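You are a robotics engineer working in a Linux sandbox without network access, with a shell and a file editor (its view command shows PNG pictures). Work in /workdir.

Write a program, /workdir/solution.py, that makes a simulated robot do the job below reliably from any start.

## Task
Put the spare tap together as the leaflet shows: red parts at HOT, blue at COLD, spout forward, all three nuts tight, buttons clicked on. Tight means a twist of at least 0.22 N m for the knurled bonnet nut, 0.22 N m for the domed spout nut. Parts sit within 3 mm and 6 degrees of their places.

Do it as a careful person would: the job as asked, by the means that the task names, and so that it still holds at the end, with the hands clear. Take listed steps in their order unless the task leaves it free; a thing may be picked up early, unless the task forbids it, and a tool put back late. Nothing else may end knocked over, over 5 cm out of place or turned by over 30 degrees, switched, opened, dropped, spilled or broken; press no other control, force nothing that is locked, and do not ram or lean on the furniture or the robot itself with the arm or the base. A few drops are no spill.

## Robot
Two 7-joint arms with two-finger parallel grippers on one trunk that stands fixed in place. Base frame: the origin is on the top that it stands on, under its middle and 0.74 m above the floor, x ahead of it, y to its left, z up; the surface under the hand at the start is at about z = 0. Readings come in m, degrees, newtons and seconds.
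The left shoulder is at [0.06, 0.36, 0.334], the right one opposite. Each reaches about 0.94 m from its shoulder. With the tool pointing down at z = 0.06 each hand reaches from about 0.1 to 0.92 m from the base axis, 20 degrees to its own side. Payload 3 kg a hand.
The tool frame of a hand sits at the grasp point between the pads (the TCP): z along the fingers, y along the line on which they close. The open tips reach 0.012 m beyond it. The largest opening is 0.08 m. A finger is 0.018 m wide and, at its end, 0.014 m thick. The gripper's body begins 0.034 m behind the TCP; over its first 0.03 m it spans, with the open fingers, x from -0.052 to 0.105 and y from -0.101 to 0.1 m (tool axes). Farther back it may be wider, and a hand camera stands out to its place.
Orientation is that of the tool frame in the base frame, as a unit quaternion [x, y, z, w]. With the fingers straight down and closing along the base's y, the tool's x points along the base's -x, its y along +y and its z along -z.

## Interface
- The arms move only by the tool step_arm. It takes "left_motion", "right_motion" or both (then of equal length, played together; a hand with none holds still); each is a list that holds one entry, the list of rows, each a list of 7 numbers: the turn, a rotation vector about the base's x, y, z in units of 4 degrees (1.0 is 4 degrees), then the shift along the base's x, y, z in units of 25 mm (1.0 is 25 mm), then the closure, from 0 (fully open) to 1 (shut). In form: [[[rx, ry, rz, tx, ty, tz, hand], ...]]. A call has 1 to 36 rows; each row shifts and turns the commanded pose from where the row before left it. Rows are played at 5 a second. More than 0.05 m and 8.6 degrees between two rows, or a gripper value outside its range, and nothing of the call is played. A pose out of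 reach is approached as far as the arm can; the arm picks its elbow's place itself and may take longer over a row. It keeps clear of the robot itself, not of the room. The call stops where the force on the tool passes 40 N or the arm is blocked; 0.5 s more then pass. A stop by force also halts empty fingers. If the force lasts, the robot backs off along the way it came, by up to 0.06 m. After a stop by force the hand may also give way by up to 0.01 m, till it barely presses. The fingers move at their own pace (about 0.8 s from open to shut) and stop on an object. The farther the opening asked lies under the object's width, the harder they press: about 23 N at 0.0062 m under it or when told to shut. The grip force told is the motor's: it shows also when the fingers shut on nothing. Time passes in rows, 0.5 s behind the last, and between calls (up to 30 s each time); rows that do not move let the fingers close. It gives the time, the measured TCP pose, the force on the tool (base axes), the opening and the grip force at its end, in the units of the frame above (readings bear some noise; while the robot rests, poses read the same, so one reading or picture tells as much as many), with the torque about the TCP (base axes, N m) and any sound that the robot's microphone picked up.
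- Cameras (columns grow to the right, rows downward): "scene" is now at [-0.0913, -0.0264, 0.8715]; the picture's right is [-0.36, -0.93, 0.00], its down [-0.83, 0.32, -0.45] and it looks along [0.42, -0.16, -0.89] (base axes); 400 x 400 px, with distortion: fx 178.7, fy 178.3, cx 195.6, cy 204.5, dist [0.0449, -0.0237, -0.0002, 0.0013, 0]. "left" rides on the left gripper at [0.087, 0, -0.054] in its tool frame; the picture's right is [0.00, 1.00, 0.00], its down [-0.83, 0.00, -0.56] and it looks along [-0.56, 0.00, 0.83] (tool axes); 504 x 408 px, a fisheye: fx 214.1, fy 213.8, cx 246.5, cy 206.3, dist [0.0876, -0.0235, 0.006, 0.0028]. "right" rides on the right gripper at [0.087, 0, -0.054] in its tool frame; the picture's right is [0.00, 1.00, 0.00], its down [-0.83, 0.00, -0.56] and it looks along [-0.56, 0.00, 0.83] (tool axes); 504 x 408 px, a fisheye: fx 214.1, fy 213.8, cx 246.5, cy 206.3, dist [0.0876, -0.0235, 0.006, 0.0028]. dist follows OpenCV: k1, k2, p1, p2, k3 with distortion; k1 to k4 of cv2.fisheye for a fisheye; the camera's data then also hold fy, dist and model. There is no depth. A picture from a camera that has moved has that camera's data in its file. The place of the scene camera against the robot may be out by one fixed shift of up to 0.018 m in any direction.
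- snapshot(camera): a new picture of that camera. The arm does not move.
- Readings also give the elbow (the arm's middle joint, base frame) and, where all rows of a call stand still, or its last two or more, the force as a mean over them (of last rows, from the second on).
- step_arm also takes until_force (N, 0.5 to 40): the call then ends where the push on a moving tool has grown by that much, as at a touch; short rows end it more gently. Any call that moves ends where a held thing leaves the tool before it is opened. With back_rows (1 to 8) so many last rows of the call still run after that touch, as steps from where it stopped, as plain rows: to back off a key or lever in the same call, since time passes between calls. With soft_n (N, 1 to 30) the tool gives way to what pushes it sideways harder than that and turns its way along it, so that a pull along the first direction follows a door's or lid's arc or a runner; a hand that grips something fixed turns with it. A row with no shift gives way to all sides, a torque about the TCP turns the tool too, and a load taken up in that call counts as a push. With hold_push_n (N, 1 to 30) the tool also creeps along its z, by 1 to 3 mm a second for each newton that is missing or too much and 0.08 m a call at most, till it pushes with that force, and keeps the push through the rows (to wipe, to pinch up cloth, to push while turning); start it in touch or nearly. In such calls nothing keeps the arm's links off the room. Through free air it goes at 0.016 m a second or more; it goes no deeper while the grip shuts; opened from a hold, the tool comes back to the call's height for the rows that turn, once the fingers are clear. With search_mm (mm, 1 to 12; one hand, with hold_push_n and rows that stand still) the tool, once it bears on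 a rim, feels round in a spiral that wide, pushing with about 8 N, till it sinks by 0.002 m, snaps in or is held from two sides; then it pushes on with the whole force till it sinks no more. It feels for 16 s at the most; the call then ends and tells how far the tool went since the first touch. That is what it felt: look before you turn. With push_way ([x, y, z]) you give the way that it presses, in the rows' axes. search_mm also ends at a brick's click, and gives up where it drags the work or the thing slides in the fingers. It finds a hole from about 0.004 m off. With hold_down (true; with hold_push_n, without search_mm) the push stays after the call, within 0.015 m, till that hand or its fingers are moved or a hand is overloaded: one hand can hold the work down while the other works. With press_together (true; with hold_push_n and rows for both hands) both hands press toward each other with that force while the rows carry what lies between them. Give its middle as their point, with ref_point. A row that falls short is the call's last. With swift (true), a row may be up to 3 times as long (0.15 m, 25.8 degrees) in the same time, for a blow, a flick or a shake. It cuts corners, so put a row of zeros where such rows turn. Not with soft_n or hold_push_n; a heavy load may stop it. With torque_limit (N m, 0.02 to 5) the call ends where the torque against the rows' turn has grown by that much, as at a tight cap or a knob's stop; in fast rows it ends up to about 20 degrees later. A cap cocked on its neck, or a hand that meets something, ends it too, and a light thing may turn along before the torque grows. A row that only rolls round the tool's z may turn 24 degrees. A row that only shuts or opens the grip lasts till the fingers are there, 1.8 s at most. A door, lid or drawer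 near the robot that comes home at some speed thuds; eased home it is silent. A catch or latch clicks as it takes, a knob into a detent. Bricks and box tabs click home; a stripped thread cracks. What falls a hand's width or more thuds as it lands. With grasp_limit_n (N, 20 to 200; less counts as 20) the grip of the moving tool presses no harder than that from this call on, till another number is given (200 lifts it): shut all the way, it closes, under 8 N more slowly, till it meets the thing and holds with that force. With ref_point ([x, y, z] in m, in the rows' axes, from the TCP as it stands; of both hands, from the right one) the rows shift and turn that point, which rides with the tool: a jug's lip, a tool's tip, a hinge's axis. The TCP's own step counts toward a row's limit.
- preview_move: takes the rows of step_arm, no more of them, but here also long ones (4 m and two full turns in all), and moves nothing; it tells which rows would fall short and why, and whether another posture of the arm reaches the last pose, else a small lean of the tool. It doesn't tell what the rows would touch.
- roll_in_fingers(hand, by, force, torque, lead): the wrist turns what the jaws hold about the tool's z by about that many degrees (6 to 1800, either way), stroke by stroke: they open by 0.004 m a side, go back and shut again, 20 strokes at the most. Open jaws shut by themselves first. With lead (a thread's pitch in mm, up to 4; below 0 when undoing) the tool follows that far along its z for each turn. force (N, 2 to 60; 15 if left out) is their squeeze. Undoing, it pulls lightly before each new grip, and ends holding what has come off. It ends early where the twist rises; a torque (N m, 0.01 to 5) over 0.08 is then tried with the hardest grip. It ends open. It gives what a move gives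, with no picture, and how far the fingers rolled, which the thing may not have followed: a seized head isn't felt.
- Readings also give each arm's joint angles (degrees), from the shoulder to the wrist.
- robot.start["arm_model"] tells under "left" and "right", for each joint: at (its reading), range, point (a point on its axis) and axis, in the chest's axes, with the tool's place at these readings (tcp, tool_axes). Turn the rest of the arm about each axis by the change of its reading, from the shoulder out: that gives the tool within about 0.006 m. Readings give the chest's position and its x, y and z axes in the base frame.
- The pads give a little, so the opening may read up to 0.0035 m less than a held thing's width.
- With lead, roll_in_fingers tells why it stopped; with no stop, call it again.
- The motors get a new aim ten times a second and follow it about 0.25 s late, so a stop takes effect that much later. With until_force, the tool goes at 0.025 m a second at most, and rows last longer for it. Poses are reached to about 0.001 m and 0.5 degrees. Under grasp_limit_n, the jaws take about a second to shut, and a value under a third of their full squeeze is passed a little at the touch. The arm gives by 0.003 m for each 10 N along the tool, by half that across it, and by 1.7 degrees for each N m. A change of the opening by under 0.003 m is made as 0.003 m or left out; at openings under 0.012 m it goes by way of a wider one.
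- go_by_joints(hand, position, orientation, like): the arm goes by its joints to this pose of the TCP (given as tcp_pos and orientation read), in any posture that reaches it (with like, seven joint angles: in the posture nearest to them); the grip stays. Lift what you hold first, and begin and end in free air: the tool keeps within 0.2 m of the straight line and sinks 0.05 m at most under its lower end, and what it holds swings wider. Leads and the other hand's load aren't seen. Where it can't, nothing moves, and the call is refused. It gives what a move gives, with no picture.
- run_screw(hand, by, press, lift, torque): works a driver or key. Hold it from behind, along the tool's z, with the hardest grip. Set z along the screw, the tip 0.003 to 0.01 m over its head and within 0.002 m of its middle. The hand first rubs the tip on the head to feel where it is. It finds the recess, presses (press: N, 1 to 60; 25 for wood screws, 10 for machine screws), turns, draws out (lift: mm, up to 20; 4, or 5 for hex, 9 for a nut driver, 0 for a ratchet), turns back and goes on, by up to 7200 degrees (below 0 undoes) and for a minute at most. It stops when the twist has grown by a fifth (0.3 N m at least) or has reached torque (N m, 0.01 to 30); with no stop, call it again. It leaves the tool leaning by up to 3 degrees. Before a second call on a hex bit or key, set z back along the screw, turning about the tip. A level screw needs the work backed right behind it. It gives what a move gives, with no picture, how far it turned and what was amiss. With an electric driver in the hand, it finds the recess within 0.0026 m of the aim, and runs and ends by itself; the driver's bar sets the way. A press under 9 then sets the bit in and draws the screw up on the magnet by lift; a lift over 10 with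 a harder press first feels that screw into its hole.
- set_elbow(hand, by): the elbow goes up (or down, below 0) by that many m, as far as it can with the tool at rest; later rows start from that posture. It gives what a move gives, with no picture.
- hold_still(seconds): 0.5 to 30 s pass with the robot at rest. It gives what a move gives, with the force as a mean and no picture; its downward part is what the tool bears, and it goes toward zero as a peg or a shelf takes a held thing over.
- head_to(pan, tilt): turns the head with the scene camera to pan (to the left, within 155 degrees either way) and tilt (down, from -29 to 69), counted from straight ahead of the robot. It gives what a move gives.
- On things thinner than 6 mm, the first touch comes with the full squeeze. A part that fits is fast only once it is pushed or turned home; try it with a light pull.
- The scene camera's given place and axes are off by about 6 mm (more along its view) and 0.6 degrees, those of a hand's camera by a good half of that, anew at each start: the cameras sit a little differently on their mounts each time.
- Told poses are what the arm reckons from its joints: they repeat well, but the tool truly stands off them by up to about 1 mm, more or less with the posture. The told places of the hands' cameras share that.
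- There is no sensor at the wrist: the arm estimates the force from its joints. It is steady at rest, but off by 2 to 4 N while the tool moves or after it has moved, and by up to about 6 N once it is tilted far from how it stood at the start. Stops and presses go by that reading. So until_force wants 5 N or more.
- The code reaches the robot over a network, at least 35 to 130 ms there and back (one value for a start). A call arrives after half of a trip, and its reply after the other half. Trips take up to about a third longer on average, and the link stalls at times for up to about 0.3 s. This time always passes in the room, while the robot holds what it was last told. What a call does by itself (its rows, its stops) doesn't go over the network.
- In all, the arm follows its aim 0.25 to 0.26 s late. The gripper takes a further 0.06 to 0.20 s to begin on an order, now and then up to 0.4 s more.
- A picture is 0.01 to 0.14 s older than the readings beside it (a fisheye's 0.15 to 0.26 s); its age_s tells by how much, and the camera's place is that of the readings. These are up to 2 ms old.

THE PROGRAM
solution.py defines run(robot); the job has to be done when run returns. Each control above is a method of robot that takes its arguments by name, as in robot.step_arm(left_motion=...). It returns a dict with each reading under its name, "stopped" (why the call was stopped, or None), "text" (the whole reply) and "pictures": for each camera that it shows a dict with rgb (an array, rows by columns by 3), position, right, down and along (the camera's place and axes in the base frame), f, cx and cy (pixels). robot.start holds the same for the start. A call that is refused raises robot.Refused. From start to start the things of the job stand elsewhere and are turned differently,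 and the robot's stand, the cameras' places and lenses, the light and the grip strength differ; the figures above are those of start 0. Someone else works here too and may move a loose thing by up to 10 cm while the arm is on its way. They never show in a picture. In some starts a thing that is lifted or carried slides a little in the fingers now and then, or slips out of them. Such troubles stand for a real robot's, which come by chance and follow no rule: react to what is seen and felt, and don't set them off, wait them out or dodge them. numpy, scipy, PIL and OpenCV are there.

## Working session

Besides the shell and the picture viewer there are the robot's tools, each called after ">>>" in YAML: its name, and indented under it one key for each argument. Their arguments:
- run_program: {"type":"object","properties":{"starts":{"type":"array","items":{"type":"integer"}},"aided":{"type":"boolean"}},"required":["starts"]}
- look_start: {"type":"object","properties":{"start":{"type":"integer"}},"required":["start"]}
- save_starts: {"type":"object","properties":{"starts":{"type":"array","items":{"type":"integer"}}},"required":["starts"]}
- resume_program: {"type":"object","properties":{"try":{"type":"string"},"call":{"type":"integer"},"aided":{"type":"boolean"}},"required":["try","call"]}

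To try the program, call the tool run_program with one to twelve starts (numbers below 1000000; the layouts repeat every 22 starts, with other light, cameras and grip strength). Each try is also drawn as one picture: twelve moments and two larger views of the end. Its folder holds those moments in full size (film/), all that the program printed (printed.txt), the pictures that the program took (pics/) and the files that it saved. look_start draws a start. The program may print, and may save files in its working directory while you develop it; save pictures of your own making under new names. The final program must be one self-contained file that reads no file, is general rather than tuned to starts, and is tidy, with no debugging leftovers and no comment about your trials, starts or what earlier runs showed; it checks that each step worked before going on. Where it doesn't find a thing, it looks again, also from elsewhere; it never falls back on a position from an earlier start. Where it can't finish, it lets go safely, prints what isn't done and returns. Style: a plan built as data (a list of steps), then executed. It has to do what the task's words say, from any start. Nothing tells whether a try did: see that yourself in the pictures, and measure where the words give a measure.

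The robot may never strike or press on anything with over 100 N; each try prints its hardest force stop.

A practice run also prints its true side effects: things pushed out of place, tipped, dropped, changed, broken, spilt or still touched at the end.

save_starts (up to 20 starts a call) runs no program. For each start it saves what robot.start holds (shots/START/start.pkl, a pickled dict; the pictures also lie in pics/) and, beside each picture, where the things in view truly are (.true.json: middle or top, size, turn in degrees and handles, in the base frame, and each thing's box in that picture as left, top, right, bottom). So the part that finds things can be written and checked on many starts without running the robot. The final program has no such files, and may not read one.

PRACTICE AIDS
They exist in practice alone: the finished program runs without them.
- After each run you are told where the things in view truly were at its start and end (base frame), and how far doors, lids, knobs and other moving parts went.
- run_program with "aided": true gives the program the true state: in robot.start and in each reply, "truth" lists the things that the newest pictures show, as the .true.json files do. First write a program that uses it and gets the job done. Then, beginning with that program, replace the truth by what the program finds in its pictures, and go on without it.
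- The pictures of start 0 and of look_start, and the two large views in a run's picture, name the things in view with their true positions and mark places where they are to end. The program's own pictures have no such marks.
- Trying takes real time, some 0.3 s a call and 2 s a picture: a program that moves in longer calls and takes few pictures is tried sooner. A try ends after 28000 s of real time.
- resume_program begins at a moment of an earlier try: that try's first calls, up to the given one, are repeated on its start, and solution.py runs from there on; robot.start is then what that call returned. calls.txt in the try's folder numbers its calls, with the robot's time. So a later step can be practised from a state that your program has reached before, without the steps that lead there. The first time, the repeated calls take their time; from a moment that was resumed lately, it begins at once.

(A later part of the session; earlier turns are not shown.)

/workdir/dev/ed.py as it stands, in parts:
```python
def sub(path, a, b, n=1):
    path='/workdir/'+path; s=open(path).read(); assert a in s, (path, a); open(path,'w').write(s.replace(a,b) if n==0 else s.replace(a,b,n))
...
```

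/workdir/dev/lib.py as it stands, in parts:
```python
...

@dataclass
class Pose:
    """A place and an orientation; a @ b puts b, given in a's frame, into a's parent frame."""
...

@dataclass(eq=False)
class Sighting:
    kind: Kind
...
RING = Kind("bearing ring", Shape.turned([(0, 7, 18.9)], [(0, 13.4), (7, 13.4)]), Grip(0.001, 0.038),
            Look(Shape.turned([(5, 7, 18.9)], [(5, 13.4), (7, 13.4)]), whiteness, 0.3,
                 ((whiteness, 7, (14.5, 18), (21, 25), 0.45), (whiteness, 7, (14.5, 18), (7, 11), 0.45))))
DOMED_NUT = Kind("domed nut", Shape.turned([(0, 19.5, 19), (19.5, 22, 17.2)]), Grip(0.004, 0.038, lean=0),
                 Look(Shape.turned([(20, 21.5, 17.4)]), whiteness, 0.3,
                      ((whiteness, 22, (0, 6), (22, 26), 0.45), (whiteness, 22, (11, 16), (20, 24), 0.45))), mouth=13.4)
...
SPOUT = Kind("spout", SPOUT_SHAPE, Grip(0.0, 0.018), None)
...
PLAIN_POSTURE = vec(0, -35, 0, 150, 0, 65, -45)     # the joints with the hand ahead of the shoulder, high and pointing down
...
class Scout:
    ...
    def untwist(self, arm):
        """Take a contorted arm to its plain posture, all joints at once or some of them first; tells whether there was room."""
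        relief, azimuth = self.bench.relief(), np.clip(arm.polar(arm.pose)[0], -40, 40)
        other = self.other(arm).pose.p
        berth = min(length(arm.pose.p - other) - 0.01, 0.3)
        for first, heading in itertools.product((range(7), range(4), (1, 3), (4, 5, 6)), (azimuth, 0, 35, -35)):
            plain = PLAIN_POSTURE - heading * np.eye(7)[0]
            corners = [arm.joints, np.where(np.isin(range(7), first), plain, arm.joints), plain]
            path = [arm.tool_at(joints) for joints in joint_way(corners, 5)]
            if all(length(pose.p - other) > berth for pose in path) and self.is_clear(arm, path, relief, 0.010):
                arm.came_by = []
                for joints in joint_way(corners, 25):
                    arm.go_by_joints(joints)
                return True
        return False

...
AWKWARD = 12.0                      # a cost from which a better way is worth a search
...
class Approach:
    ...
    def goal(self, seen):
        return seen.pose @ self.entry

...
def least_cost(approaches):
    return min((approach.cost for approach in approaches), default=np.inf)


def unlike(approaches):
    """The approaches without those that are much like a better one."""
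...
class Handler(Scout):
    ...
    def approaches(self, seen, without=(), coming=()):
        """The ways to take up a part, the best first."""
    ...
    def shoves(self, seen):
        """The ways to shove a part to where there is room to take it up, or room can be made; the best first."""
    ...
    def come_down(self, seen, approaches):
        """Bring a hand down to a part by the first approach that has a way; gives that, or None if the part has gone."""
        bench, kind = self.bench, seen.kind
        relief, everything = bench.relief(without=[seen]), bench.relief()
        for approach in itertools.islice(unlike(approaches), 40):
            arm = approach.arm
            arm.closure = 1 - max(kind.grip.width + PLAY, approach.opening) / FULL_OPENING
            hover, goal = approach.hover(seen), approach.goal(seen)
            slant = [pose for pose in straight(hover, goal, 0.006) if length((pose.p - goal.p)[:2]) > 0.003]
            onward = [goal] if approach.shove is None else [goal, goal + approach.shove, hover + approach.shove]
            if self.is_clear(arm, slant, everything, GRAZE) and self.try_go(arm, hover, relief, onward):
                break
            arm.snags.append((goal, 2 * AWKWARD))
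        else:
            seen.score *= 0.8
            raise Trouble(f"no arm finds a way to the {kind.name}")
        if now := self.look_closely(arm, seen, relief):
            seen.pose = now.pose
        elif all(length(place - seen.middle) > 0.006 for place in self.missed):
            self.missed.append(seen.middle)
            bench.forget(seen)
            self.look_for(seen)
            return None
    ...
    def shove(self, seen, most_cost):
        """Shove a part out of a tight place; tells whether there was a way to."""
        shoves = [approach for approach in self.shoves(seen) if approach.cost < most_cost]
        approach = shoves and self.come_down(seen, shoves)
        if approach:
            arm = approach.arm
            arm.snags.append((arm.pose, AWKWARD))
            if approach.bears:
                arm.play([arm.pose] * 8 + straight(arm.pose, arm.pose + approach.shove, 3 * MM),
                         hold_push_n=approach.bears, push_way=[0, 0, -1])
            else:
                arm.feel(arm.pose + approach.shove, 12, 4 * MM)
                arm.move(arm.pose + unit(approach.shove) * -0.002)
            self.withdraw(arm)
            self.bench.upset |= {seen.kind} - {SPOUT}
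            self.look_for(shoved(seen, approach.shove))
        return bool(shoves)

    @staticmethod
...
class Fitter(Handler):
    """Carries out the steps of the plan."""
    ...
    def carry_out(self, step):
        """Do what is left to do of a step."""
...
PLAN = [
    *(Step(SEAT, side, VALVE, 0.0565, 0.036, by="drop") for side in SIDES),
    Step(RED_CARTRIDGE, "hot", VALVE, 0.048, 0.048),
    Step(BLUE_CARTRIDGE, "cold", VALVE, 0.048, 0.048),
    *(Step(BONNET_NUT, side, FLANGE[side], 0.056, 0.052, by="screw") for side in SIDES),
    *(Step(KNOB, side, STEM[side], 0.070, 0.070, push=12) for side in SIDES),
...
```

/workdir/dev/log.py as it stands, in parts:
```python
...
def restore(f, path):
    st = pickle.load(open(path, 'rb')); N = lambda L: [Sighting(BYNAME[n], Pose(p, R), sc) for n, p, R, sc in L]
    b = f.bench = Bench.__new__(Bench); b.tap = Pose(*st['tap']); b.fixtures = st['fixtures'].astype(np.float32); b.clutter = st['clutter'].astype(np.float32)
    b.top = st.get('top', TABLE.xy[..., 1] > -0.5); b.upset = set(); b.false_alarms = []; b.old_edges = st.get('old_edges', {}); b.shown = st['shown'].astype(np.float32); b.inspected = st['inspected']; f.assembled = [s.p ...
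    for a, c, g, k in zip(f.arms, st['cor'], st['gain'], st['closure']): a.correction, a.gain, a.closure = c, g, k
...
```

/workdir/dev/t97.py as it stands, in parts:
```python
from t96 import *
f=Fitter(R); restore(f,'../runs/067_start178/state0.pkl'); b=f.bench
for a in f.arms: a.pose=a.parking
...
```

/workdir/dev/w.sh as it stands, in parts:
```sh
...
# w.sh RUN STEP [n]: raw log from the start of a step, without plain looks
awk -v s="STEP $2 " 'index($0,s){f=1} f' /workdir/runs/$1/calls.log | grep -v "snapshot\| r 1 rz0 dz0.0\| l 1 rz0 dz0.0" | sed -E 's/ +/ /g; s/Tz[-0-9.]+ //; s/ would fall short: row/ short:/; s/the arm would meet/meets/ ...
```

```bash
cd /workdir; sed -e 's/hand would fall short/SHORT/; s/the arm would meet//; s/ degrees about the base axes//; s/no clear posture reaches the last pose from here/NOPOST/; s/it does with the tool turned by/turn/; s/and 0.0 degrees//' runs/069_start178/prev.txt | cut -c1-200 | head -120
```

```text
l c24 zdir -175 lean 50 tw 133 spare 0.123 op 30 gap 0.087 fg 0.087  n24 left SHORT: row 20, 21, 22, 23, 24 (row 20:  the other arm; short by 0.008 m and 1.0 degrees; NOPOST)
l c25 zdir -175 lean 50 tw 134 spare 0.123 op 30 gap 0.086 fg 0.087  n24 left SHORT: row 20, 21, 22, 23, 24 (row 20:  the other arm; short by 0.011 m and 1.0 degrees; NOPOST)
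r c26 zdir -80 lean 50 tw 0 spare 0.015 op 30 gap 0.086 fg 0.088  n24 right SHORT: row 22, 23, 24 (row 22:  the robot's body; short by 0.004 m ; NOPOST)
r c27 zdir -75 lean 50 tw 5 spare 0.011 op 30 gap 0.087 fg 0.087  n24 right SHORT: row 23, 24 (row 23:  the robot's body; short by 0.032 m ; NOPOST)
r c27 zdir -175 lean 50 tw -93 spare 0.012 op 30 gap 0.087 fg 0.087  n18 right SHORT: row 17, 18 (row 17:  the robot's body; short by 0.039 m ; NOPOST)
r c28 zdir -175 lean 50 tw -93 spare 0.011 op 30 gap 0.086 fg 0.087  n18 right SHORT: row 17, 18 (row 17:  the robot's body; short by 0.045 m ; NOPOST)
r c30 zdir -75 lean 50 tw 5 spare 0.010 op 30 gap 0.087 fg 0.087  n24 right SHORT: row 23, 24 (row 23:  the robot's body; short by 0.033 m ; NOPOST)
l c16 zdir -165 lean 45 tw 144 spare 0.174 op 80 gap 0.096 fg 0.089 [-19.  71.] n25 left SHORT: row 19, 20, 21, 22, 23 (row 19:  the other arm; short by 0.011 m and 1.0 degrees; another posture of the
l c16 zdir -165 lean 45 tw 144 spare 0.174 op 80 gap 0.096 fg 0.089 [-13.  47.] n25 left SHORT: row 19, 20, 21, 22, 23 (row 19:  the other arm; short by 0.011 m and 1.0 degrees; another posture of the
l c17 zdir -165 lean 45 tw 144 spare 0.175 op 80 gap 0.094 fg 0.085 [-19.  71.] n25 left SHORT: row 19, 20, 21, 22, 23, 24 (row 19:  the other arm; short by 0.015 m and 1.0 degrees; another posture of
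l c17 zdir -165 lean 45 tw 144 spare 0.174 op 80 gap 0.096 fg 0.089 [-8. 28.] n25 left SHORT: row 19, 20, 21, 22, 23, 24, 25 (row 19:  the other arm; short by 0.011 m and 1.0 degrees; another posture 
l c18 zdir -165 lean 45 tw 144 spare 0.175 op 80 gap 0.094 fg 0.085 [-13.  47.] n25 left SHORT: row 19, 20, 21, 22, 23 (row 19:  the other arm; short by 0.015 m and 1.0 degrees; another posture of the
l c19 zdir -165 lean 45 tw 144 spare 0.175 op 80 gap 0.094 fg 0.085 [-8. 28.] n25 left SHORT: row 19, 20, 21, 22, 23, 24, 25 (row 19:  the other arm; short by 0.015 m and 1.0 degrees; NOPOST; turn [-1
l c20 zdir -165 lean 45 tw 145 spare 0.175 op 80 gap 0.092 fg 0.082 [-19.  71.] n26 left SHORT: row 20, 21, 22, 23, 24, 25 (row 20:  the other arm; short by 0.019 m and 1.0 degrees; another posture of
l c20 zdir -165 lean 45 tw 144 spare 0.175 op 80 gap 0.097 fg 0.090 [-37.  64.] n25 left SHORT: row 19, 20, 21, 22, 23, 24 (row 19:  the other arm; short by 0.008 m and 1.0 degrees; another posture of
r c20 zdir -165 lean 45 tw -91 spare 0.008 op 80 gap 0.096 fg 0.089 [-19.  71.] n20 right SHORT: row 18 (row 18:  the robot's body; short by 0.031 m ; another posture of the arm reaches the last pose)
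l c20 zdir -165 lean 45 tw 145 spare 0.175 op 80 gap 0.092 fg 0.082 [-13.  47.] n26 left SHORT: row 20, 21, 22, 23, 24 (row 20:  the other arm; short by 0.019 m and 1.0 degrees; another posture of the
l c20 zdir -165 lean 45 tw 145 spare 0.176 op 80 gap 0.092 fg 0.081 [ 0. 49.] n26 left SHORT: row 20, 21, 22, 23, 24 (row 20:  the other arm; short by 0.022 m and 2.0 degrees; another posture of the a
r c21 zdir -165 lean 45 tw -91 spare 0.008 op 80 gap 0.096 fg 0.089 [-13.  47.] n20 right SHORT: row 18 (row 18:  the robot's body; short by 0.031 m ; another posture of the arm reaches the last pose)
l c21 zdir -165 lean 35 tw 144 spare 0.182 op 80 gap 0.087 fg 0.087 [-19.  71.] n25 left SHORT: row 19, 20, 21, 22, 23 (row 19:  the other arm; short by 0.032 m and 2.0 degrees; another posture of the
l c21 zdir -165 lean 35 tw 144 spare 0.182 op 80 gap 0.088 fg 0.089 [-37.  64.] n25 left SHORT: row 19, 20, 21, 22, 23, 24 (row 19:  the other arm; short by 0.029 m and 2.0 degrees; another posture of
l c21 zdir -165 lean 45 tw 144 spare 0.175 op 80 gap 0.097 fg 0.090 [-24.  42.] n25 left SHORT: row 19, 20, 21, 22, 23, 24, 25 (row 19:  the other arm; short by 0.008 m and 1.0 degrees; another postur
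r c21 zdir -90 lean 45 tw -1 spare 0.009 op 80 gap 0.094 fg 0.090 [74.  0.] n24 right SHORT: row 22 (row 22:  the robot's body; short by 0.029 m ; another posture of the arm reaches the last pose)
l c21 zdir -165 lean 45 tw 145 spare 0.176 op 80 gap 0.092 fg 0.081 [ 0. 74.] n26 left SHORT: row 20, 21, 22, 23, 24 (row 20:  the other arm; short by 0.022 m and 2.0 degrees; another posture of the a
l c21 zdir -165 lean 35 tw 144 spare 0.182 op 80 gap 0.087 fg 0.087 [-13.  47.] n25 left SHORT: row 19, 20, 21, 22, 23 (row 19:  the other arm; short by 0.032 m and 2.0 degrees; another posture of the
l c21 zdir -165 lean 45 tw 145 spare 0.175 op 80 gap 0.092 fg 0.082 [-8. 28.] n26 left SHORT: row 20, 21, 22, 23, 24, 25, 26 (row 20:  the other arm; short by 0.019 m and 1.0 degrees; NOPOST; turn [-1
r c21 zdir -90 lean 45 tw -0 spare 0.006 op 80 gap 0.092 fg 0.086 [74.  0.] n24 right SHORT: row 22 (row 22:  the robot's body; short by 0.031 m ; another posture of the arm reaches the last pose)
r c22 zdir -90 lean 45 tw -1 spare 0.009 op 80 gap 0.094 fg 0.090 [49.  0.] n24 right SHORT: row 22 (row 22:  the robot's body; short by 0.029 m ; another posture of the arm reaches the last pose)
r c22 zdir -150 lean 45 tw -79 spare 0.014 op 80 gap 0.086 fg 0.095 [-37.  64.] n21 right SHORT: row 19 (row 19:  the robot's body; short by 0.024 m ; another posture of the arm reaches the last pose)
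r c22 zdir -165 lean 45 tw -91 spare 0.008 op 80 gap 0.096 fg 0.089 [-8. 28.] n20 right SHORT: row 18 (row 18:  the robot's body; short by 0.031 m ; another posture of the arm reaches the last pose)
l c22 zdir -165 lean 35 tw 144 spare 0.182 op 80 gap 0.088 fg 0.089 [-24.  42.] n25 left SHORT: row 19, 20, 21, 22, 23, 24, 25 (row 19:  the other arm; short by 0.029 m and 2.0 degrees; NOPOST; turn [
r c22 zdir -90 lean 45 tw 1 spare 0.003 op 80 gap 0.090 fg 0.083 [74.  0.] n24 right SHORT: row 22 (row 22:  the robot's body; short by 0.034 m ; another posture of the arm reaches the last pose)
l c22 zdir -165 lean 45 tw 145 spare 0.176 op 80 gap 0.092 fg 0.081 [ 0. 29.] n26 left SHORT: row 20, 21, 22, 23, 24, 25, 26 (row 20:  the other arm; short by 0.022 m and 2.0 degrees; another posture 
r c22 zdir -165 lean 45 tw -92 spare 0.005 op 80 gap 0.094 fg 0.085 [-19.  71.] n20 right SHORT: row 18 (row 18:  the robot's body; short by 0.034 m ; another posture of the arm reaches the last pose)
r c22 zdir -90 lean 45 tw -0 spare 0.006 op 80 gap 0.092 fg 0.086 [49.  0.] n24 right SHORT: row 22 (row 22:  the robot's body; short by 0.031 m ; another posture of the arm reaches the last pose)
l c23 zdir -165 lean 35 tw 144 spare 0.182 op 80 gap 0.087 fg 0.087 [-8. 28.] n25 left SHORT: row 19, 20, 21, 22, 23, 24, 25 (row 19:  the other arm; short by 0.032 m and 2.0 degrees; another posture 
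r c23 zdir -165 lean 45 tw -92 spare 0.005 op 80 gap 0.094 fg 0.085 [-13.  47.] n20 right SHORT: row 18 (row 18:  the robot's body; short by 0.034 m ; another posture of the arm reaches the last pose)
r c23 zdir -150 lean 45 tw -79 spare 0.014 op 80 gap 0.086 fg 0.095 [-24.  42.] n21 right SHORT: row 19 (row 19:  the robot's body; short by 0.024 m ; another posture of the arm reaches the last pose)
r c23 zdir -90 lean 45 tw 1 spare 0.003 op 80 gap 0.090 fg 0.083 [49.  0.] n24 right SHORT: row 22 (row 22:  the robot's body; short by 0.034 m ; another posture of the arm reaches the last pose)
r c24 zdir -165 lean 45 tw -92 spare 0.005 op 80 gap 0.094 fg 0.085 [-8. 28.] n20 right SHORT: row 18, 19 (row 18:  the robot's body; short by 0.034 m ; another posture of the arm reaches the last pos
r c24 zdir -105 lean 45 tw 1 spare 0.000 op 80 gap 0.087 fg 0.080 [13. 47.] n22 right SHORT: row 20 (row 20:  the robot's body; short by 0.039 m ; another posture of the arm reaches the last pose)
r c24 zdir -90 lean 45 tw -1 spare 0.009 op 80 gap 0.094 fg 0.090 [29.  0.] n24 right SHORT: row 22 (row 22:  the robot's body; short by 0.029 m ; another posture of the arm reaches the last pose)
r c24 zdir -165 lean 45 tw -91 spare 0.009 op 80 gap 0.097 fg 0.090 [-37.  64.] n20 right SHORT: row 18 (row 18:  the robot's body; short by 0.028 m ; another posture of the arm reaches the last pose)
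l c24 zdir 180 lean 45 tw 128 spare 0.137 op 80 gap 0.088 fg 0.091 [-37.  64.] n25 left SHORT: row 20, 21, 22, 23, 24, 25 (row 20:  the other arm; short by 0.032 m and 2.0 degrees; another posture of 
r c24 zdir -105 lean 45 tw 1 spare 0.000 op 80 gap 0.087 fg 0.080 [19. 71.] n22 right SHORT: row 20 (row 20:  the robot's body; short by 0.039 m ; another posture of the arm reaches the last pose)
r c25 zdir -150 lean 45 tw -78 spare 0.015 op 80 gap 0.088 fg 0.097 [-52.  52.] n21 right SHORT: row 19, 20 (row 19:  the robot's body; short by 0.025 m ; another posture of the arm reaches the last p
r c25 zdir -90 lean 45 tw -0 spare 0.006 op 80 gap 0.092 fg 0.086 [29.  0.] n24 right SHORT: row 22, 23 (row 22:  the robot's body; short by 0.031 m ; another posture of the arm reaches the last pose)
r c25 zdir -150 lean 45 tw -94 spare 0.000 op 80 gap 0.091 fg 0.081 [42. 24.] n22 right SHORT: row 20 (row 20:  the robot's body; short by 0.038 m ; another posture of the arm reaches the last pose)
r c25 zdir -90 lean 45 tw -2 spare 0.011 op 80 gap 0.095 fg 0.092 [ 71. -19.] n24 right SHORT: row 22 (row 22:  the robot's body; short by 0.026 m ; another posture of the arm reaches the last pose)
r c25 zdir -90 lean 45 tw 1 spare 0.003 op 80 gap 0.090 fg 0.083 [29.  0.] n24 right SHORT: row 22, 23 (row 22:  the robot's body; short by 0.034 m ; another posture of the arm reaches the last pose)
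r c25 zdir -165 lean 45 tw -91 spare 0.009 op 80 gap 0.097 fg 0.090 [-24.  42.] n20 right SHORT: row 18 (row 18:  the robot's body; short by 0.028 m ; another posture of the arm reaches the last pose)
r c25 zdir -165 lean 45 tw -94 spare 0.001 op 80 gap 0.092 fg 0.082 [-19.  71.] n20 right SHORT: row 18 (row 18:  the robot's body; short by 0.037 m ; another posture of the arm reaches the last pose)
r c25 zdir -150 lean 45 tw -94 spare 0.000 op 80 gap 0.091 fg 0.081 [64. 37.] n22 right SHORT: row 20 (row 20:  the robot's body; short by 0.038 m ; another posture of the arm reaches the last pose)
r c26 zdir -105 lean 45 tw 1 spare 0.000 op 80 gap 0.087 fg 0.080 [ 8. 28.] n22 right SHORT: row 20 (row 20:  the robot's body; short by 0.039 m ; another posture of the arm reaches the last pose)
r c26 zdir -165 lean 45 tw -94 spare 0.001 op 80 gap 0.092 fg 0.082 [-13.  47.] n20 right SHORT: row 18 (row 18:  the robot's body; short by 0.037 m ; another posture of the arm reaches the last pose)
l c26 zdir -165 lean 45 tw 143 spare 0.177 op 80 gap 0.102 fg 0.096 [-52.  52.] n25 left SHORT: row 20, 21, 22, 23, 24, 25 (row 20:  the other arm; short by 0.051 m and 3.0 degrees; another posture of
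r c26 zdir -165 lean 45 tw -94 spare 0.000 op 80 gap 0.092 fg 0.081 [ 0. 49.] n20 right SHORT: row 18 (row 18:  the robot's body; short by 0.038 m ; another posture of the arm reaches the last pose)
r c26 zdir -90 lean 45 tw -2 spare 0.011 op 80 gap 0.095 fg 0.092 [ 47. -13.] n24 right SHORT: row 22 (row 22:  the robot's body; short by 0.026 m ; another posture of the arm reaches the last pose)
l c26 zdir -90 lean 45 tw -143 spare 0.224 op 80 gap 0.090 fg 0.083 [74.  0.] n26 left SHORT: row 22, 23, 24, 25, 26 (row 22:  the robot's body; short by 0.034 m and 2.0 degrees; another posture of th
r c27 zdir -150 lean 45 tw -94 spare 0.000 op 80 gap 0.091 fg 0.081 [25. 14.] n22 right SHORT: row 20 (row 20:  the robot's body; short by 0.038 m ; another posture of the arm reaches the last pose)
l c27 zdir -165 lean 45 tw 146 spare 0.209 op 80 gap 0.088 fg 0.098 [ 64. -37.] n25 left SHORT: row 20, 21, 22, 23, 24, 25 (row 20:  the robot's body; short by 0.003 m ; another posture of the arm rea
r c27 zdir -165 lean 45 tw -94 spare 0.000 op 80 gap 0.092 fg 0.081 [ 0. 74.] n20 right SHORT: row 18 (row 18:  the robot's body; short by 0.038 m ; another posture of the arm reaches the last pose)
r c27 zdir -165 lean 45 tw -94 spare 0.001 op 80 gap 0.092 fg 0.082 [-8. 28.] n20 right SHORT: row 18, 19 (row 18:  the robot's body; short by 0.037 m ; another posture of the arm reaches the last pos
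l c27 zdir -90 lean 45 tw -143 spare 0.224 op 80 gap 0.090 fg 0.083 [49.  0.] n26 left SHORT: row 22, 23, 24, 25, 26 (row 22:  the robot's body; short by 0.034 m and 2.0 degrees; another posture of th
r c28 zdir -90 lean 45 tw 2 spare 0.002 op 80 gap 0.090 fg 0.082 [47. 13.] n24 right SHORT: row 22 (row 22:  the robot's body; short by 0.035 m ; another posture of the arm reaches the last pose)
r c28 zdir -105 lean 45 tw 3 spare 0.009 op 80 gap 0.100 fg 0.090 [-37.  64.] n22 right SHORT: row 20, 21 (row 20:  the robot's body; short by 0.028 m ; another posture of the arm reaches the last pos
r c28 zdir -165 lean 45 tw -94 spare 0.000 op 80 gap 0.092 fg 0.081 [ 0. 29.] n20 right SHORT: row 18 (row 18:  the robot's body; short by 0.038 m ; another posture of the arm reaches the last pose)
r c28 zdir -105 lean 45 tw 2 spare 0.001 op 80 gap 0.089 fg 0.081 [ 0. 49.] n22 right SHORT: row 20 (row 20:  the robot's body; short by 0.038 m ; another posture of the arm reaches the last pose)
r c28 zdir -105 lean 45 tw -14 spare 0.016 op 80 gap 0.086 fg 0.098 [ 64. -37.] n23 right SHORT: row 21 (row 21:  the robot's body; short by 0.024 m ; another posture of the arm reaches the last pose)
r c28 zdir -135 lean 45 tw -84 spare 0.011 op 80 gap 0.090 fg 0.092 [ 71. -19.] n23 right SHORT: row 21, 22 (row 21:  the robot's body; short by 0.031 m ; another posture of the arm reaches the last p
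r c28 zdir 180 lean 45 tw -102 spare 0.004 op 80 gap 0.088 fg 0.091 [-37.  64.] n19 right SHORT: row 17, 18, 19 (row 17:  the robot's body; short by 0.013 m ; another posture of the arm reaches the la
r c28 zdir -150 lean 45 tw -94 spare 0.001 op 80 gap 0.093 fg 0.082 [47. 13.] n22 right SHORT: row 20 (row 20:  the robot's body; short by 0.035 m ; another posture of the arm reaches the last pose)
l c28 zdir -90 lean 45 tw -144 spare 0.218 op 80 gap 0.089 fg 0.079 [42. 24.] n26 left SHORT: row 22, 23, 24, 25, 26 (row 22:  the robot's body; short by 0.035 m and 3.0 degrees; another posture of th
r c28 zdir -105 lean 45 tw 3 spare 0.004 op 80 gap 0.094 fg 0.085 [-19.  71.] n22 right SHORT: row 20 (row 20:  the robot's body; short by 0.033 m ; another posture of the arm reaches the last pose)
r c29 zdir -105 lean 45 tw 3 spare 0.009 op 80 gap 0.100 fg 0.090 [-24.  42.] n22 right SHORT: row 20, 21 (row 20:  the robot's body; short by 0.028 m ; another posture of the arm reaches the last pos
r c29 zdir -105 lean 45 tw 2 spare 0.001 op 80 gap 0.089 fg 0.081 [ 0. 74.] n22 right SHORT: row 20 (row 20:  the robot's body; short by 0.038 m ; another posture of the arm reaches the last pose)
r c29 zdir -105 lean 45 tw 2 spare 0.013 op 80 gap 0.104 fg 0.096 [-52.  52.] n22 right SHORT: row 21 (row 21:  the robot's body; short by 0.051 m ; another posture of the arm reaches the last pose)
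r c29 zdir -90 lean 45 tw 2 spare 0.002 op 80 gap 0.090 fg 0.082 [71. 19.] n24 right SHORT: row 22 (row 22:  the robot's body; short by 0.035 m ; another posture of the arm reaches the last pose)
l c29 zdir -90 lean 45 tw -144 spare 0.218 op 80 gap 0.089 fg 0.079 [64. 37.] n26 left SHORT: row 22, 23, 24, 25, 26 (row 22:  the robot's body; short by 0.035 m and 3.0 degrees; another posture of th
r c29 zdir -105 lean 45 tw 3 spare 0.004 op 80 gap 0.094 fg 0.085 [-13.  47.] n22 right SHORT: row 20 (row 20:  the robot's body; short by 0.033 m ; another posture of the arm reaches the last pose)
r c29 zdir -75 lean 45 tw 9 spare 0.006 op 80 gap 0.092 fg 0.092 [ 71. -19.] n25 right SHORT: row 23, 24 (row 23:  the robot's body; short by 0.005 m ; another posture of the arm reaches the last pose
r c29 zdir -90 lean 45 tw -2 spare 0.015 op 80 gap 0.100 fg 0.097 [ 64. -37.] n24 right SHORT: row 23 (row 23:  the robot's body; short by 0.028 m ; another posture of the arm reaches the last pose)
r c29 zdir -150 lean 45 tw -95 spare 0.004 op 80 gap 0.095 fg 0.086 [74.  0.] n22 right SHORT: row 20 (row 20:  the robot's body; short by 0.031 m ; another posture of the arm reaches the last pose)
r c29 zdir -150 lean 45 tw -95 spare 0.013 op 80 gap 0.102 fg 0.097 [ 64. -37.] n22 right SHORT: row 21 (row 21:  the robot's body; short by 0.038 m ; another posture of the arm reaches the last pose)
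r c29 zdir -105 lean 45 tw 2 spare 0.001 op 80 gap 0.089 fg 0.081 [ 0. 29.] n22 right SHORT: row 20, 21 (row 20:  the robot's body; short by 0.038 m ; another posture of the arm reaches the last pose)
r c29 zdir -90 lean 45 tw 13 spare 0.007 op 80 gap 0.090 fg 0.096 [-52.  52.] n23 right SHORT: row 21 (row 21:  the robot's body; short by 0.009 m ; another posture of the arm reaches the last pose)
l c29 zdir -90 lean 45 tw -143 spare 0.224 op 80 gap 0.090 fg 0.083 [29.  0.] n26 left SHORT: row 22, 23, 24, 25, 26 (row 22:  the robot's body; short by 0.034 m and 2.0 degrees; NOPOST; turn [-11.0, 
r c30 zdir -150 lean 45 tw -94 spare 0.001 op 80 gap 0.093 fg 0.082 [71. 19.] n22 right SHORT: row 20 (row 20:  the robot's body; short by 0.035 m ; another posture of the arm reaches the last pose)
r c30 zdir -165 lean 45 tw -90 spare 0.014 op 80 gap 0.102 fg 0.096 [-52.  52.] n20 right SHORT: row 19 (row 19:  the robot's body; short by 0.045 m ; another posture of the arm reaches the last pose)
r c30 zdir -135 lean 45 tw -84 spare 0.011 op 80 gap 0.090 fg 0.092 [ 47. -13.] n23 right SHORT: row 21, 22 (row 21:  the robot's body; short by 0.031 m ; another posture of the arm reaches the last p
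r c30 zdir -150 lean 45 tw -95 spare 0.009 op 80 gap 0.098 fg 0.091 [ 71. -19.] n22 every row is in reach
r c30 zdir -150 lean 45 tw -95 spare 0.004 op 80 gap 0.095 fg 0.086 [49.  0.] n22 right SHORT: row 20 (row 20:  the robot's body; short by 0.031 m ; another posture of the arm reaches the last pose)
r c30 zdir -105 lean 45 tw 3 spare 0.004 op 80 gap 0.094 fg 0.085 [-8. 28.] n22 right SHORT: row 20, 21 (row 20:  the robot's body; short by 0.033 m ; another posture of the arm reaches the last pose)
l c30 zdir -90 lean 45 tw -144 spare 0.218 op 80 gap 0.089 fg 0.079 [25. 14.] n26 left SHORT: row 22, 23, 24, 25, 26 (row 22:  the robot's body; short by 0.035 m and 3.0 degrees; another posture of th
r c31 zdir -90 lean 45 tw 2 spare 0.002 op 80 gap 0.090 fg 0.082 [28.  8.] n24 right SHORT: row 22 (row 22:  the robot's body; short by 0.035 m ; another posture of the arm reaches the last pose)
r c31 zdir -150 lean 45 tw -95 spare 0.009 op 80 gap 0.098 fg 0.091 [ 47. -13.] n22 every row is in reach
r c32 zdir -165 lean 45 tw -106 spare 0.006 op 80 gap 0.088 fg 0.098 [ 64. -37.] n21 right SHORT: row 19 (row 19:  the robot's body; short by 0.016 m ; another posture of the arm reaches the last pose
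r c32 zdir -75 lean 45 tw 11 spare 0.002 op 80 gap 0.087 fg 0.087 [74.  0.] n25 right SHORT: row 23, 24 (row 23:  the robot's body; short by 0.028 m ; another posture of the arm reaches the last pose)
l c32 zdir -90 lean 45 tw -143 spare 0.223 op 80 gap 0.090 fg 0.082 [47. 13.] n26 left SHORT: row 22, 23, 24, 25, 26 (row 22:  the robot's body; short by 0.035 m and 3.0 degrees; another posture of th
r c32 zdir -150 lean 45 tw -94 spare 0.001 op 80 gap 0.093 fg 0.082 [28.  8.] n22 right SHORT: row 20, 21 (row 20:  the robot's body; short by 0.035 m ; another posture of the arm reaches the last pos
r c32 zdir -150 lean 45 tw -95 spare 0.004 op 80 gap 0.095 fg 0.086 [29.  0.] n22 right SHORT: row 20, 21 (row 20:  the robot's body; short by 0.031 m ; another posture of the arm reaches the last pos
r c32 zdir -75 lean 45 tw 11 spare 0.002 op 80 gap 0.087 fg 0.087 [49.  0.] n25 right SHORT: row 23 (row 23:  the robot's body; short by 0.028 m ; another posture of the arm reaches the last pose)
r c33 zdir -75 lean 45 tw 9 spare 0.006 op 80 gap 0.092 fg 0.092 [ 47. -13.] n25 right SHORT: row 23, 24 (row 23:  the robot's body; short by 0.005 m ; another posture of the arm reaches the last pose
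l c33 zdir -90 lean 45 tw -143 spare 0.223 op 80 gap 0.090 fg 0.082 [71. 19.] n26 left SHORT: row 22, 23, 24, 25, 26 (row 22:  the robot's body; short by 0.035 m and 3.0 degrees; another posture of th
r c35 zdir -75 lean 45 tw 11 spare 0.002 op 80 gap 0.087 fg 0.087 [29.  0.] n25 right SHORT: row 23, 24 (row 23:  the robot's body; short by 0.028 m ; another posture of the arm reaches the last pose)
l c36 zdir -90 lean 45 tw -143 spare 0.223 op 80 gap 0.090 fg 0.082 [28.  8.] n26 left SHORT: row 22, 23, 24, 25, 26 (row 22:  the robot's body; short by 0.035 m and 3.0 degrees; another posture of th
l c36 zdir -165 lean 45 tw 145 spare 0.178 op 80 gap 0.087 fg 0.078 [13. 47.] n26 left SHORT: row 20, 21, 22, 23, 24 (row 20:  the other arm; short by 0.025 m and 2.0 degrees; another posture of the a
l c37 zdir -165 lean 45 tw 145 spare 0.178 op 80 gap 0.087 fg 0.078 [19. 71.] n26 left SHORT: row 20, 21, 22, 23, 24 (row 20:  the other arm; short by 0.025 m and 2.0 degrees; another posture of the a
l c37 zdir -90 lean 45 tw -144 spare 0.214 op 80 gap 0.086 fg 0.077 [52. 52.] n26 left SHORT: row 22, 23, 24, 25, 26 (row 22:  the robot's body; short by 0.035 m and 3.0 degrees; another posture of th
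l c37 zdir -90 lean 45 tw -144 spare 0.214 op 80 gap 0.086 fg 0.077 [35. 35.] n26 left SHORT: row 22, 23, 24, 25, 26 (row 22:  the robot's body; short by 0.035 m and 3.0 degrees; another posture of th
l c38 zdir -90 lean 45 tw -144 spare 0.232 op 80 gap 0.095 fg 0.092 [ 71. -19.] n26 left SHORT: row 22, 23, 24, 25, 26 (row 22:  the robot's body; short by 0.027 m and 2.0 degrees; another posture of 
l c38 zdir -165 lean 45 tw 145 spare 0.178 op 80 gap 0.087 fg 0.078 [ 8. 28.] n26 left SHORT: row 20, 21, 22, 23, 24, 25, 26 (row 20:  the other arm; short by 0.025 m and 2.0 degrees; another posture 
l c39 zdir -90 lean 45 tw -144 spare 0.232 op 80 gap 0.095 fg 0.092 [ 47. -13.] n26 left SHORT: row 22, 23, 24, 25, 26 (row 22:  the robot's body; short by 0.027 m and 2.0 degrees; another posture of 
l c39 zdir -90 lean 45 tw -144 spare 0.214 op 80 gap 0.086 fg 0.077 [21. 21.] n26 left SHORT: row 22, 23, 24, 25, 26 (row 22:  the robot's body; short by 0.035 m and 3.0 degrees; another posture of th
l c42 zdir -90 lean 45 tw -144 spare 0.236 op 80 gap 0.100 fg 0.097 [ 64. -37.] n26 left SHORT: row 22, 23, 24, 25, 26 (row 22:  the robot's body; short by 0.022 m and 2.0 degrees; another posture of 
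l c49 zdir -90 lean 45 tw -143 spare 0.227 op 80 gap 0.092 fg 0.086 [74.  0.] n26 left SHORT: row 22, 23, 24, 25, 26 (row 22:  the robot's body; short by 0.032 m and 3.0 degrees; another posture of th
l c49 zdir -90 lean 45 tw -143 spare 0.231 op 80 gap 0.094 fg 0.090 [74.  0.] n26 left SHORT: row 22, 23, 24, 25, 26 (row 22:  the robot's body; short by 0.028 m and 2.0 degrees; another posture of th
l c50 zdir -90 lean 45 tw -143 spare 0.227 op 80 gap 0.092 fg 0.086 [49.  0.] n26 left SHORT: row 22, 23, 24, 25, 26 (row 22:  the robot's body; short by 0.032 m and 3.0 degrees; another posture of th
l c50 zdir -90 lean 45 tw -143 spare 0.231 op 80 gap 0.094 fg 0.090 [49.  0.] n26 left SHORT: row 22, 23, 24, 25, 26 (row 22:  the robot's body; short by 0.028 m and 2.0 degrees; another posture of th
l c53 zdir -90 lean 45 tw -143 spare 0.227 op 80 gap 0.092 fg 0.086 [29.  0.] n26 left SHORT: row 22, 23, 24, 25, 26 (row 22:  the robot's body; short by 0.032 m and 3.0 degrees; NOPOST; turn [-11.0, 
```

```bash
cd /workdir; export OMP_NUM_THREADS=1 OPENBLAS_NUM_THREADS=1; PYTHONPATH=dev python - <<'E'
from ed import *
sub('src/j_handle.py','''@dataclass
class Approach:''','''@dataclass(eq=False)
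class Approach:''')
sub('src/j_handle.py','''        for approach in itertools.islice(unlike(approaches), 40):
            arm = approach.arm
            arm.closure = 1 - max(''','''        distinct = list(itertools.islice(unlike(approaches), 40))
        for approach in distinct + [similar for similar in approaches[:30] if similar not in distinct]:
            arm = approach.arm
            arm.closure = 1 - max(''')
sub('src/j_handle.py','''            arm.snags.append((goal, 2 * AWKWARD))
        else:
            seen.score''','''            arm.snags.append((goal, 2 * AWKWARD * (approach in distinct)))
        else:
            seen.score''')
sub('src/j_handle.py','''        shoves = [approach for approach in self.shoves(seen) if approach.cost < most_cost]
        approach = shoves and self.come_down(seen, shoves)
        if approach:
''','''        shoves = [approach for approach in self.shoves(seen) if approach.cost < most_cost + AWKWARD]
        if least_cost(shoves) >= most_cost:
            return False
        if approach := self.come_down(seen, shoves):
''')
sub('src/j_handle.py','''        return bool(shoves)
''','''        return True
''')
E
dev/build.sh dev/lib.py; grep -n "^class Sighting" -B2 src/*.py; cd dev; cat > t98.py <<'E'
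from t96 import *
class Stop(Exception): pass
# dry run of clear_the_way at the spout's step, with a stand-in robot
f=Fitter(R); restore(f,'../runs/067_start178/state0.pkl'); b=f.bench
for a in f.arms: a.pose=a.parking; a.joints=PLAIN_POSTURE.copy(); a.can_follow=lambda p: True
b.fitted=f.assembled[:12]; b.loose=[s for s in b.loose if s.kind in (DOMED_NUT,SPOUT) or s.kind is RING and s.pose.p[0]<0.2]
for s in b.loose: s.examined=True
f.judged=list(b.loose)
for st in PLAN[:12]: f.axes[st]=0
def go(arm,goal,relief=None,onward=(),alone=True):
    print('try_go',arm.side,(goal.p*1000).round(),[(p.p*1000).round() for p in onward]); go.n+=1
    if go.n==14: raise Stop
    return False
go.n=0; f.try_go=go
try: f.carry_out(PLAN[12])
except (Stop,Trouble) as e: print('end',repr(e))
E
time python t98.py; cd ..; dev/build.sh solution.py; cp solution.py /tmp/solution_16b.py; awk 'length>130' solution.py
```

```text
src/d_parts.py-45-
src/d_parts.py-46-@dataclass(eq=False)
src/d_parts.py:47:class Sighting:
try_go right [ 164. -256.   57.] [array([ 161., -260.,   17.]), array([ 232., -241.,   17.]), array([ 236., -237.,   57.])]
try_go right [ 177. -255.   57.] [array([ 173., -259.,   17.]), array([ 244., -240.,   17.]), array([ 248., -236.,   57.])]
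try_go right [ 217. -326.   57.] [array([ 213., -327.,   17.]), array([ 265., -275.,   17.]), array([ 270., -274.,   57.])]
try_go left [ 161. -260.   57.] [array([ 161., -260.,   17.]), array([ 232., -241.,   17.]), array([ 232., -241.,   57.])]
try_go left [ 173. -259.   57.] [array([ 173., -259.,   17.]), array([ 244., -240.,   17.]), array([ 244., -240.,   57.])]
try_go right [ 193. -255.   57.] [array([ 185., -261.,   17.]), array([ 256., -242.,   17.]), array([ 264., -236.,   57.])]
try_go left [ 185. -261.   57.] [array([ 185., -261.,   17.]), array([ 256., -242.,   17.]), array([ 256., -242.,   57.])]
try_go right [ 231. -312.   57.] [array([ 217., -316.,   17.]), array([ 269., -264.,   17.]), array([ 284., -259.,   57.])]
try_go right [ 210. -337.   57.] [array([ 206., -337.,   17.]), array([ 270., -300.,   17.]), array([ 275., -300.,   57.])]
try_go left [ 200. -343.   56.] [array([ 200., -343.,   16.]), array([ 252., -291.,   16.]), array([ 252., -291.,   56.])]
try_go right [ 164. -256.   57.] [array([ 161., -260.,   17.]), array([ 213., -207.,   17.]), array([ 217., -204.,   57.])]
try_go right [ 164. -256.   57.] [array([ 161., -260.,   17.]), array([ 225., -223.,   17.]), array([ 228., -219.,   57.])]
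try_go right [ 164. -256.   57.] [array([ 161., -260.,   17.]), array([ 235., -260.,   17.]), array([ 238., -256.,   57.])]
try_go right [ 177. -255.   57.] [array([ 173., -259.,   17.]), array([ 237., -222.,   17.]), array([ 241., -218.,   57.])]
end Stop()
real	0m43.258s
user	0m42.949s
sys	0m0.129s
```

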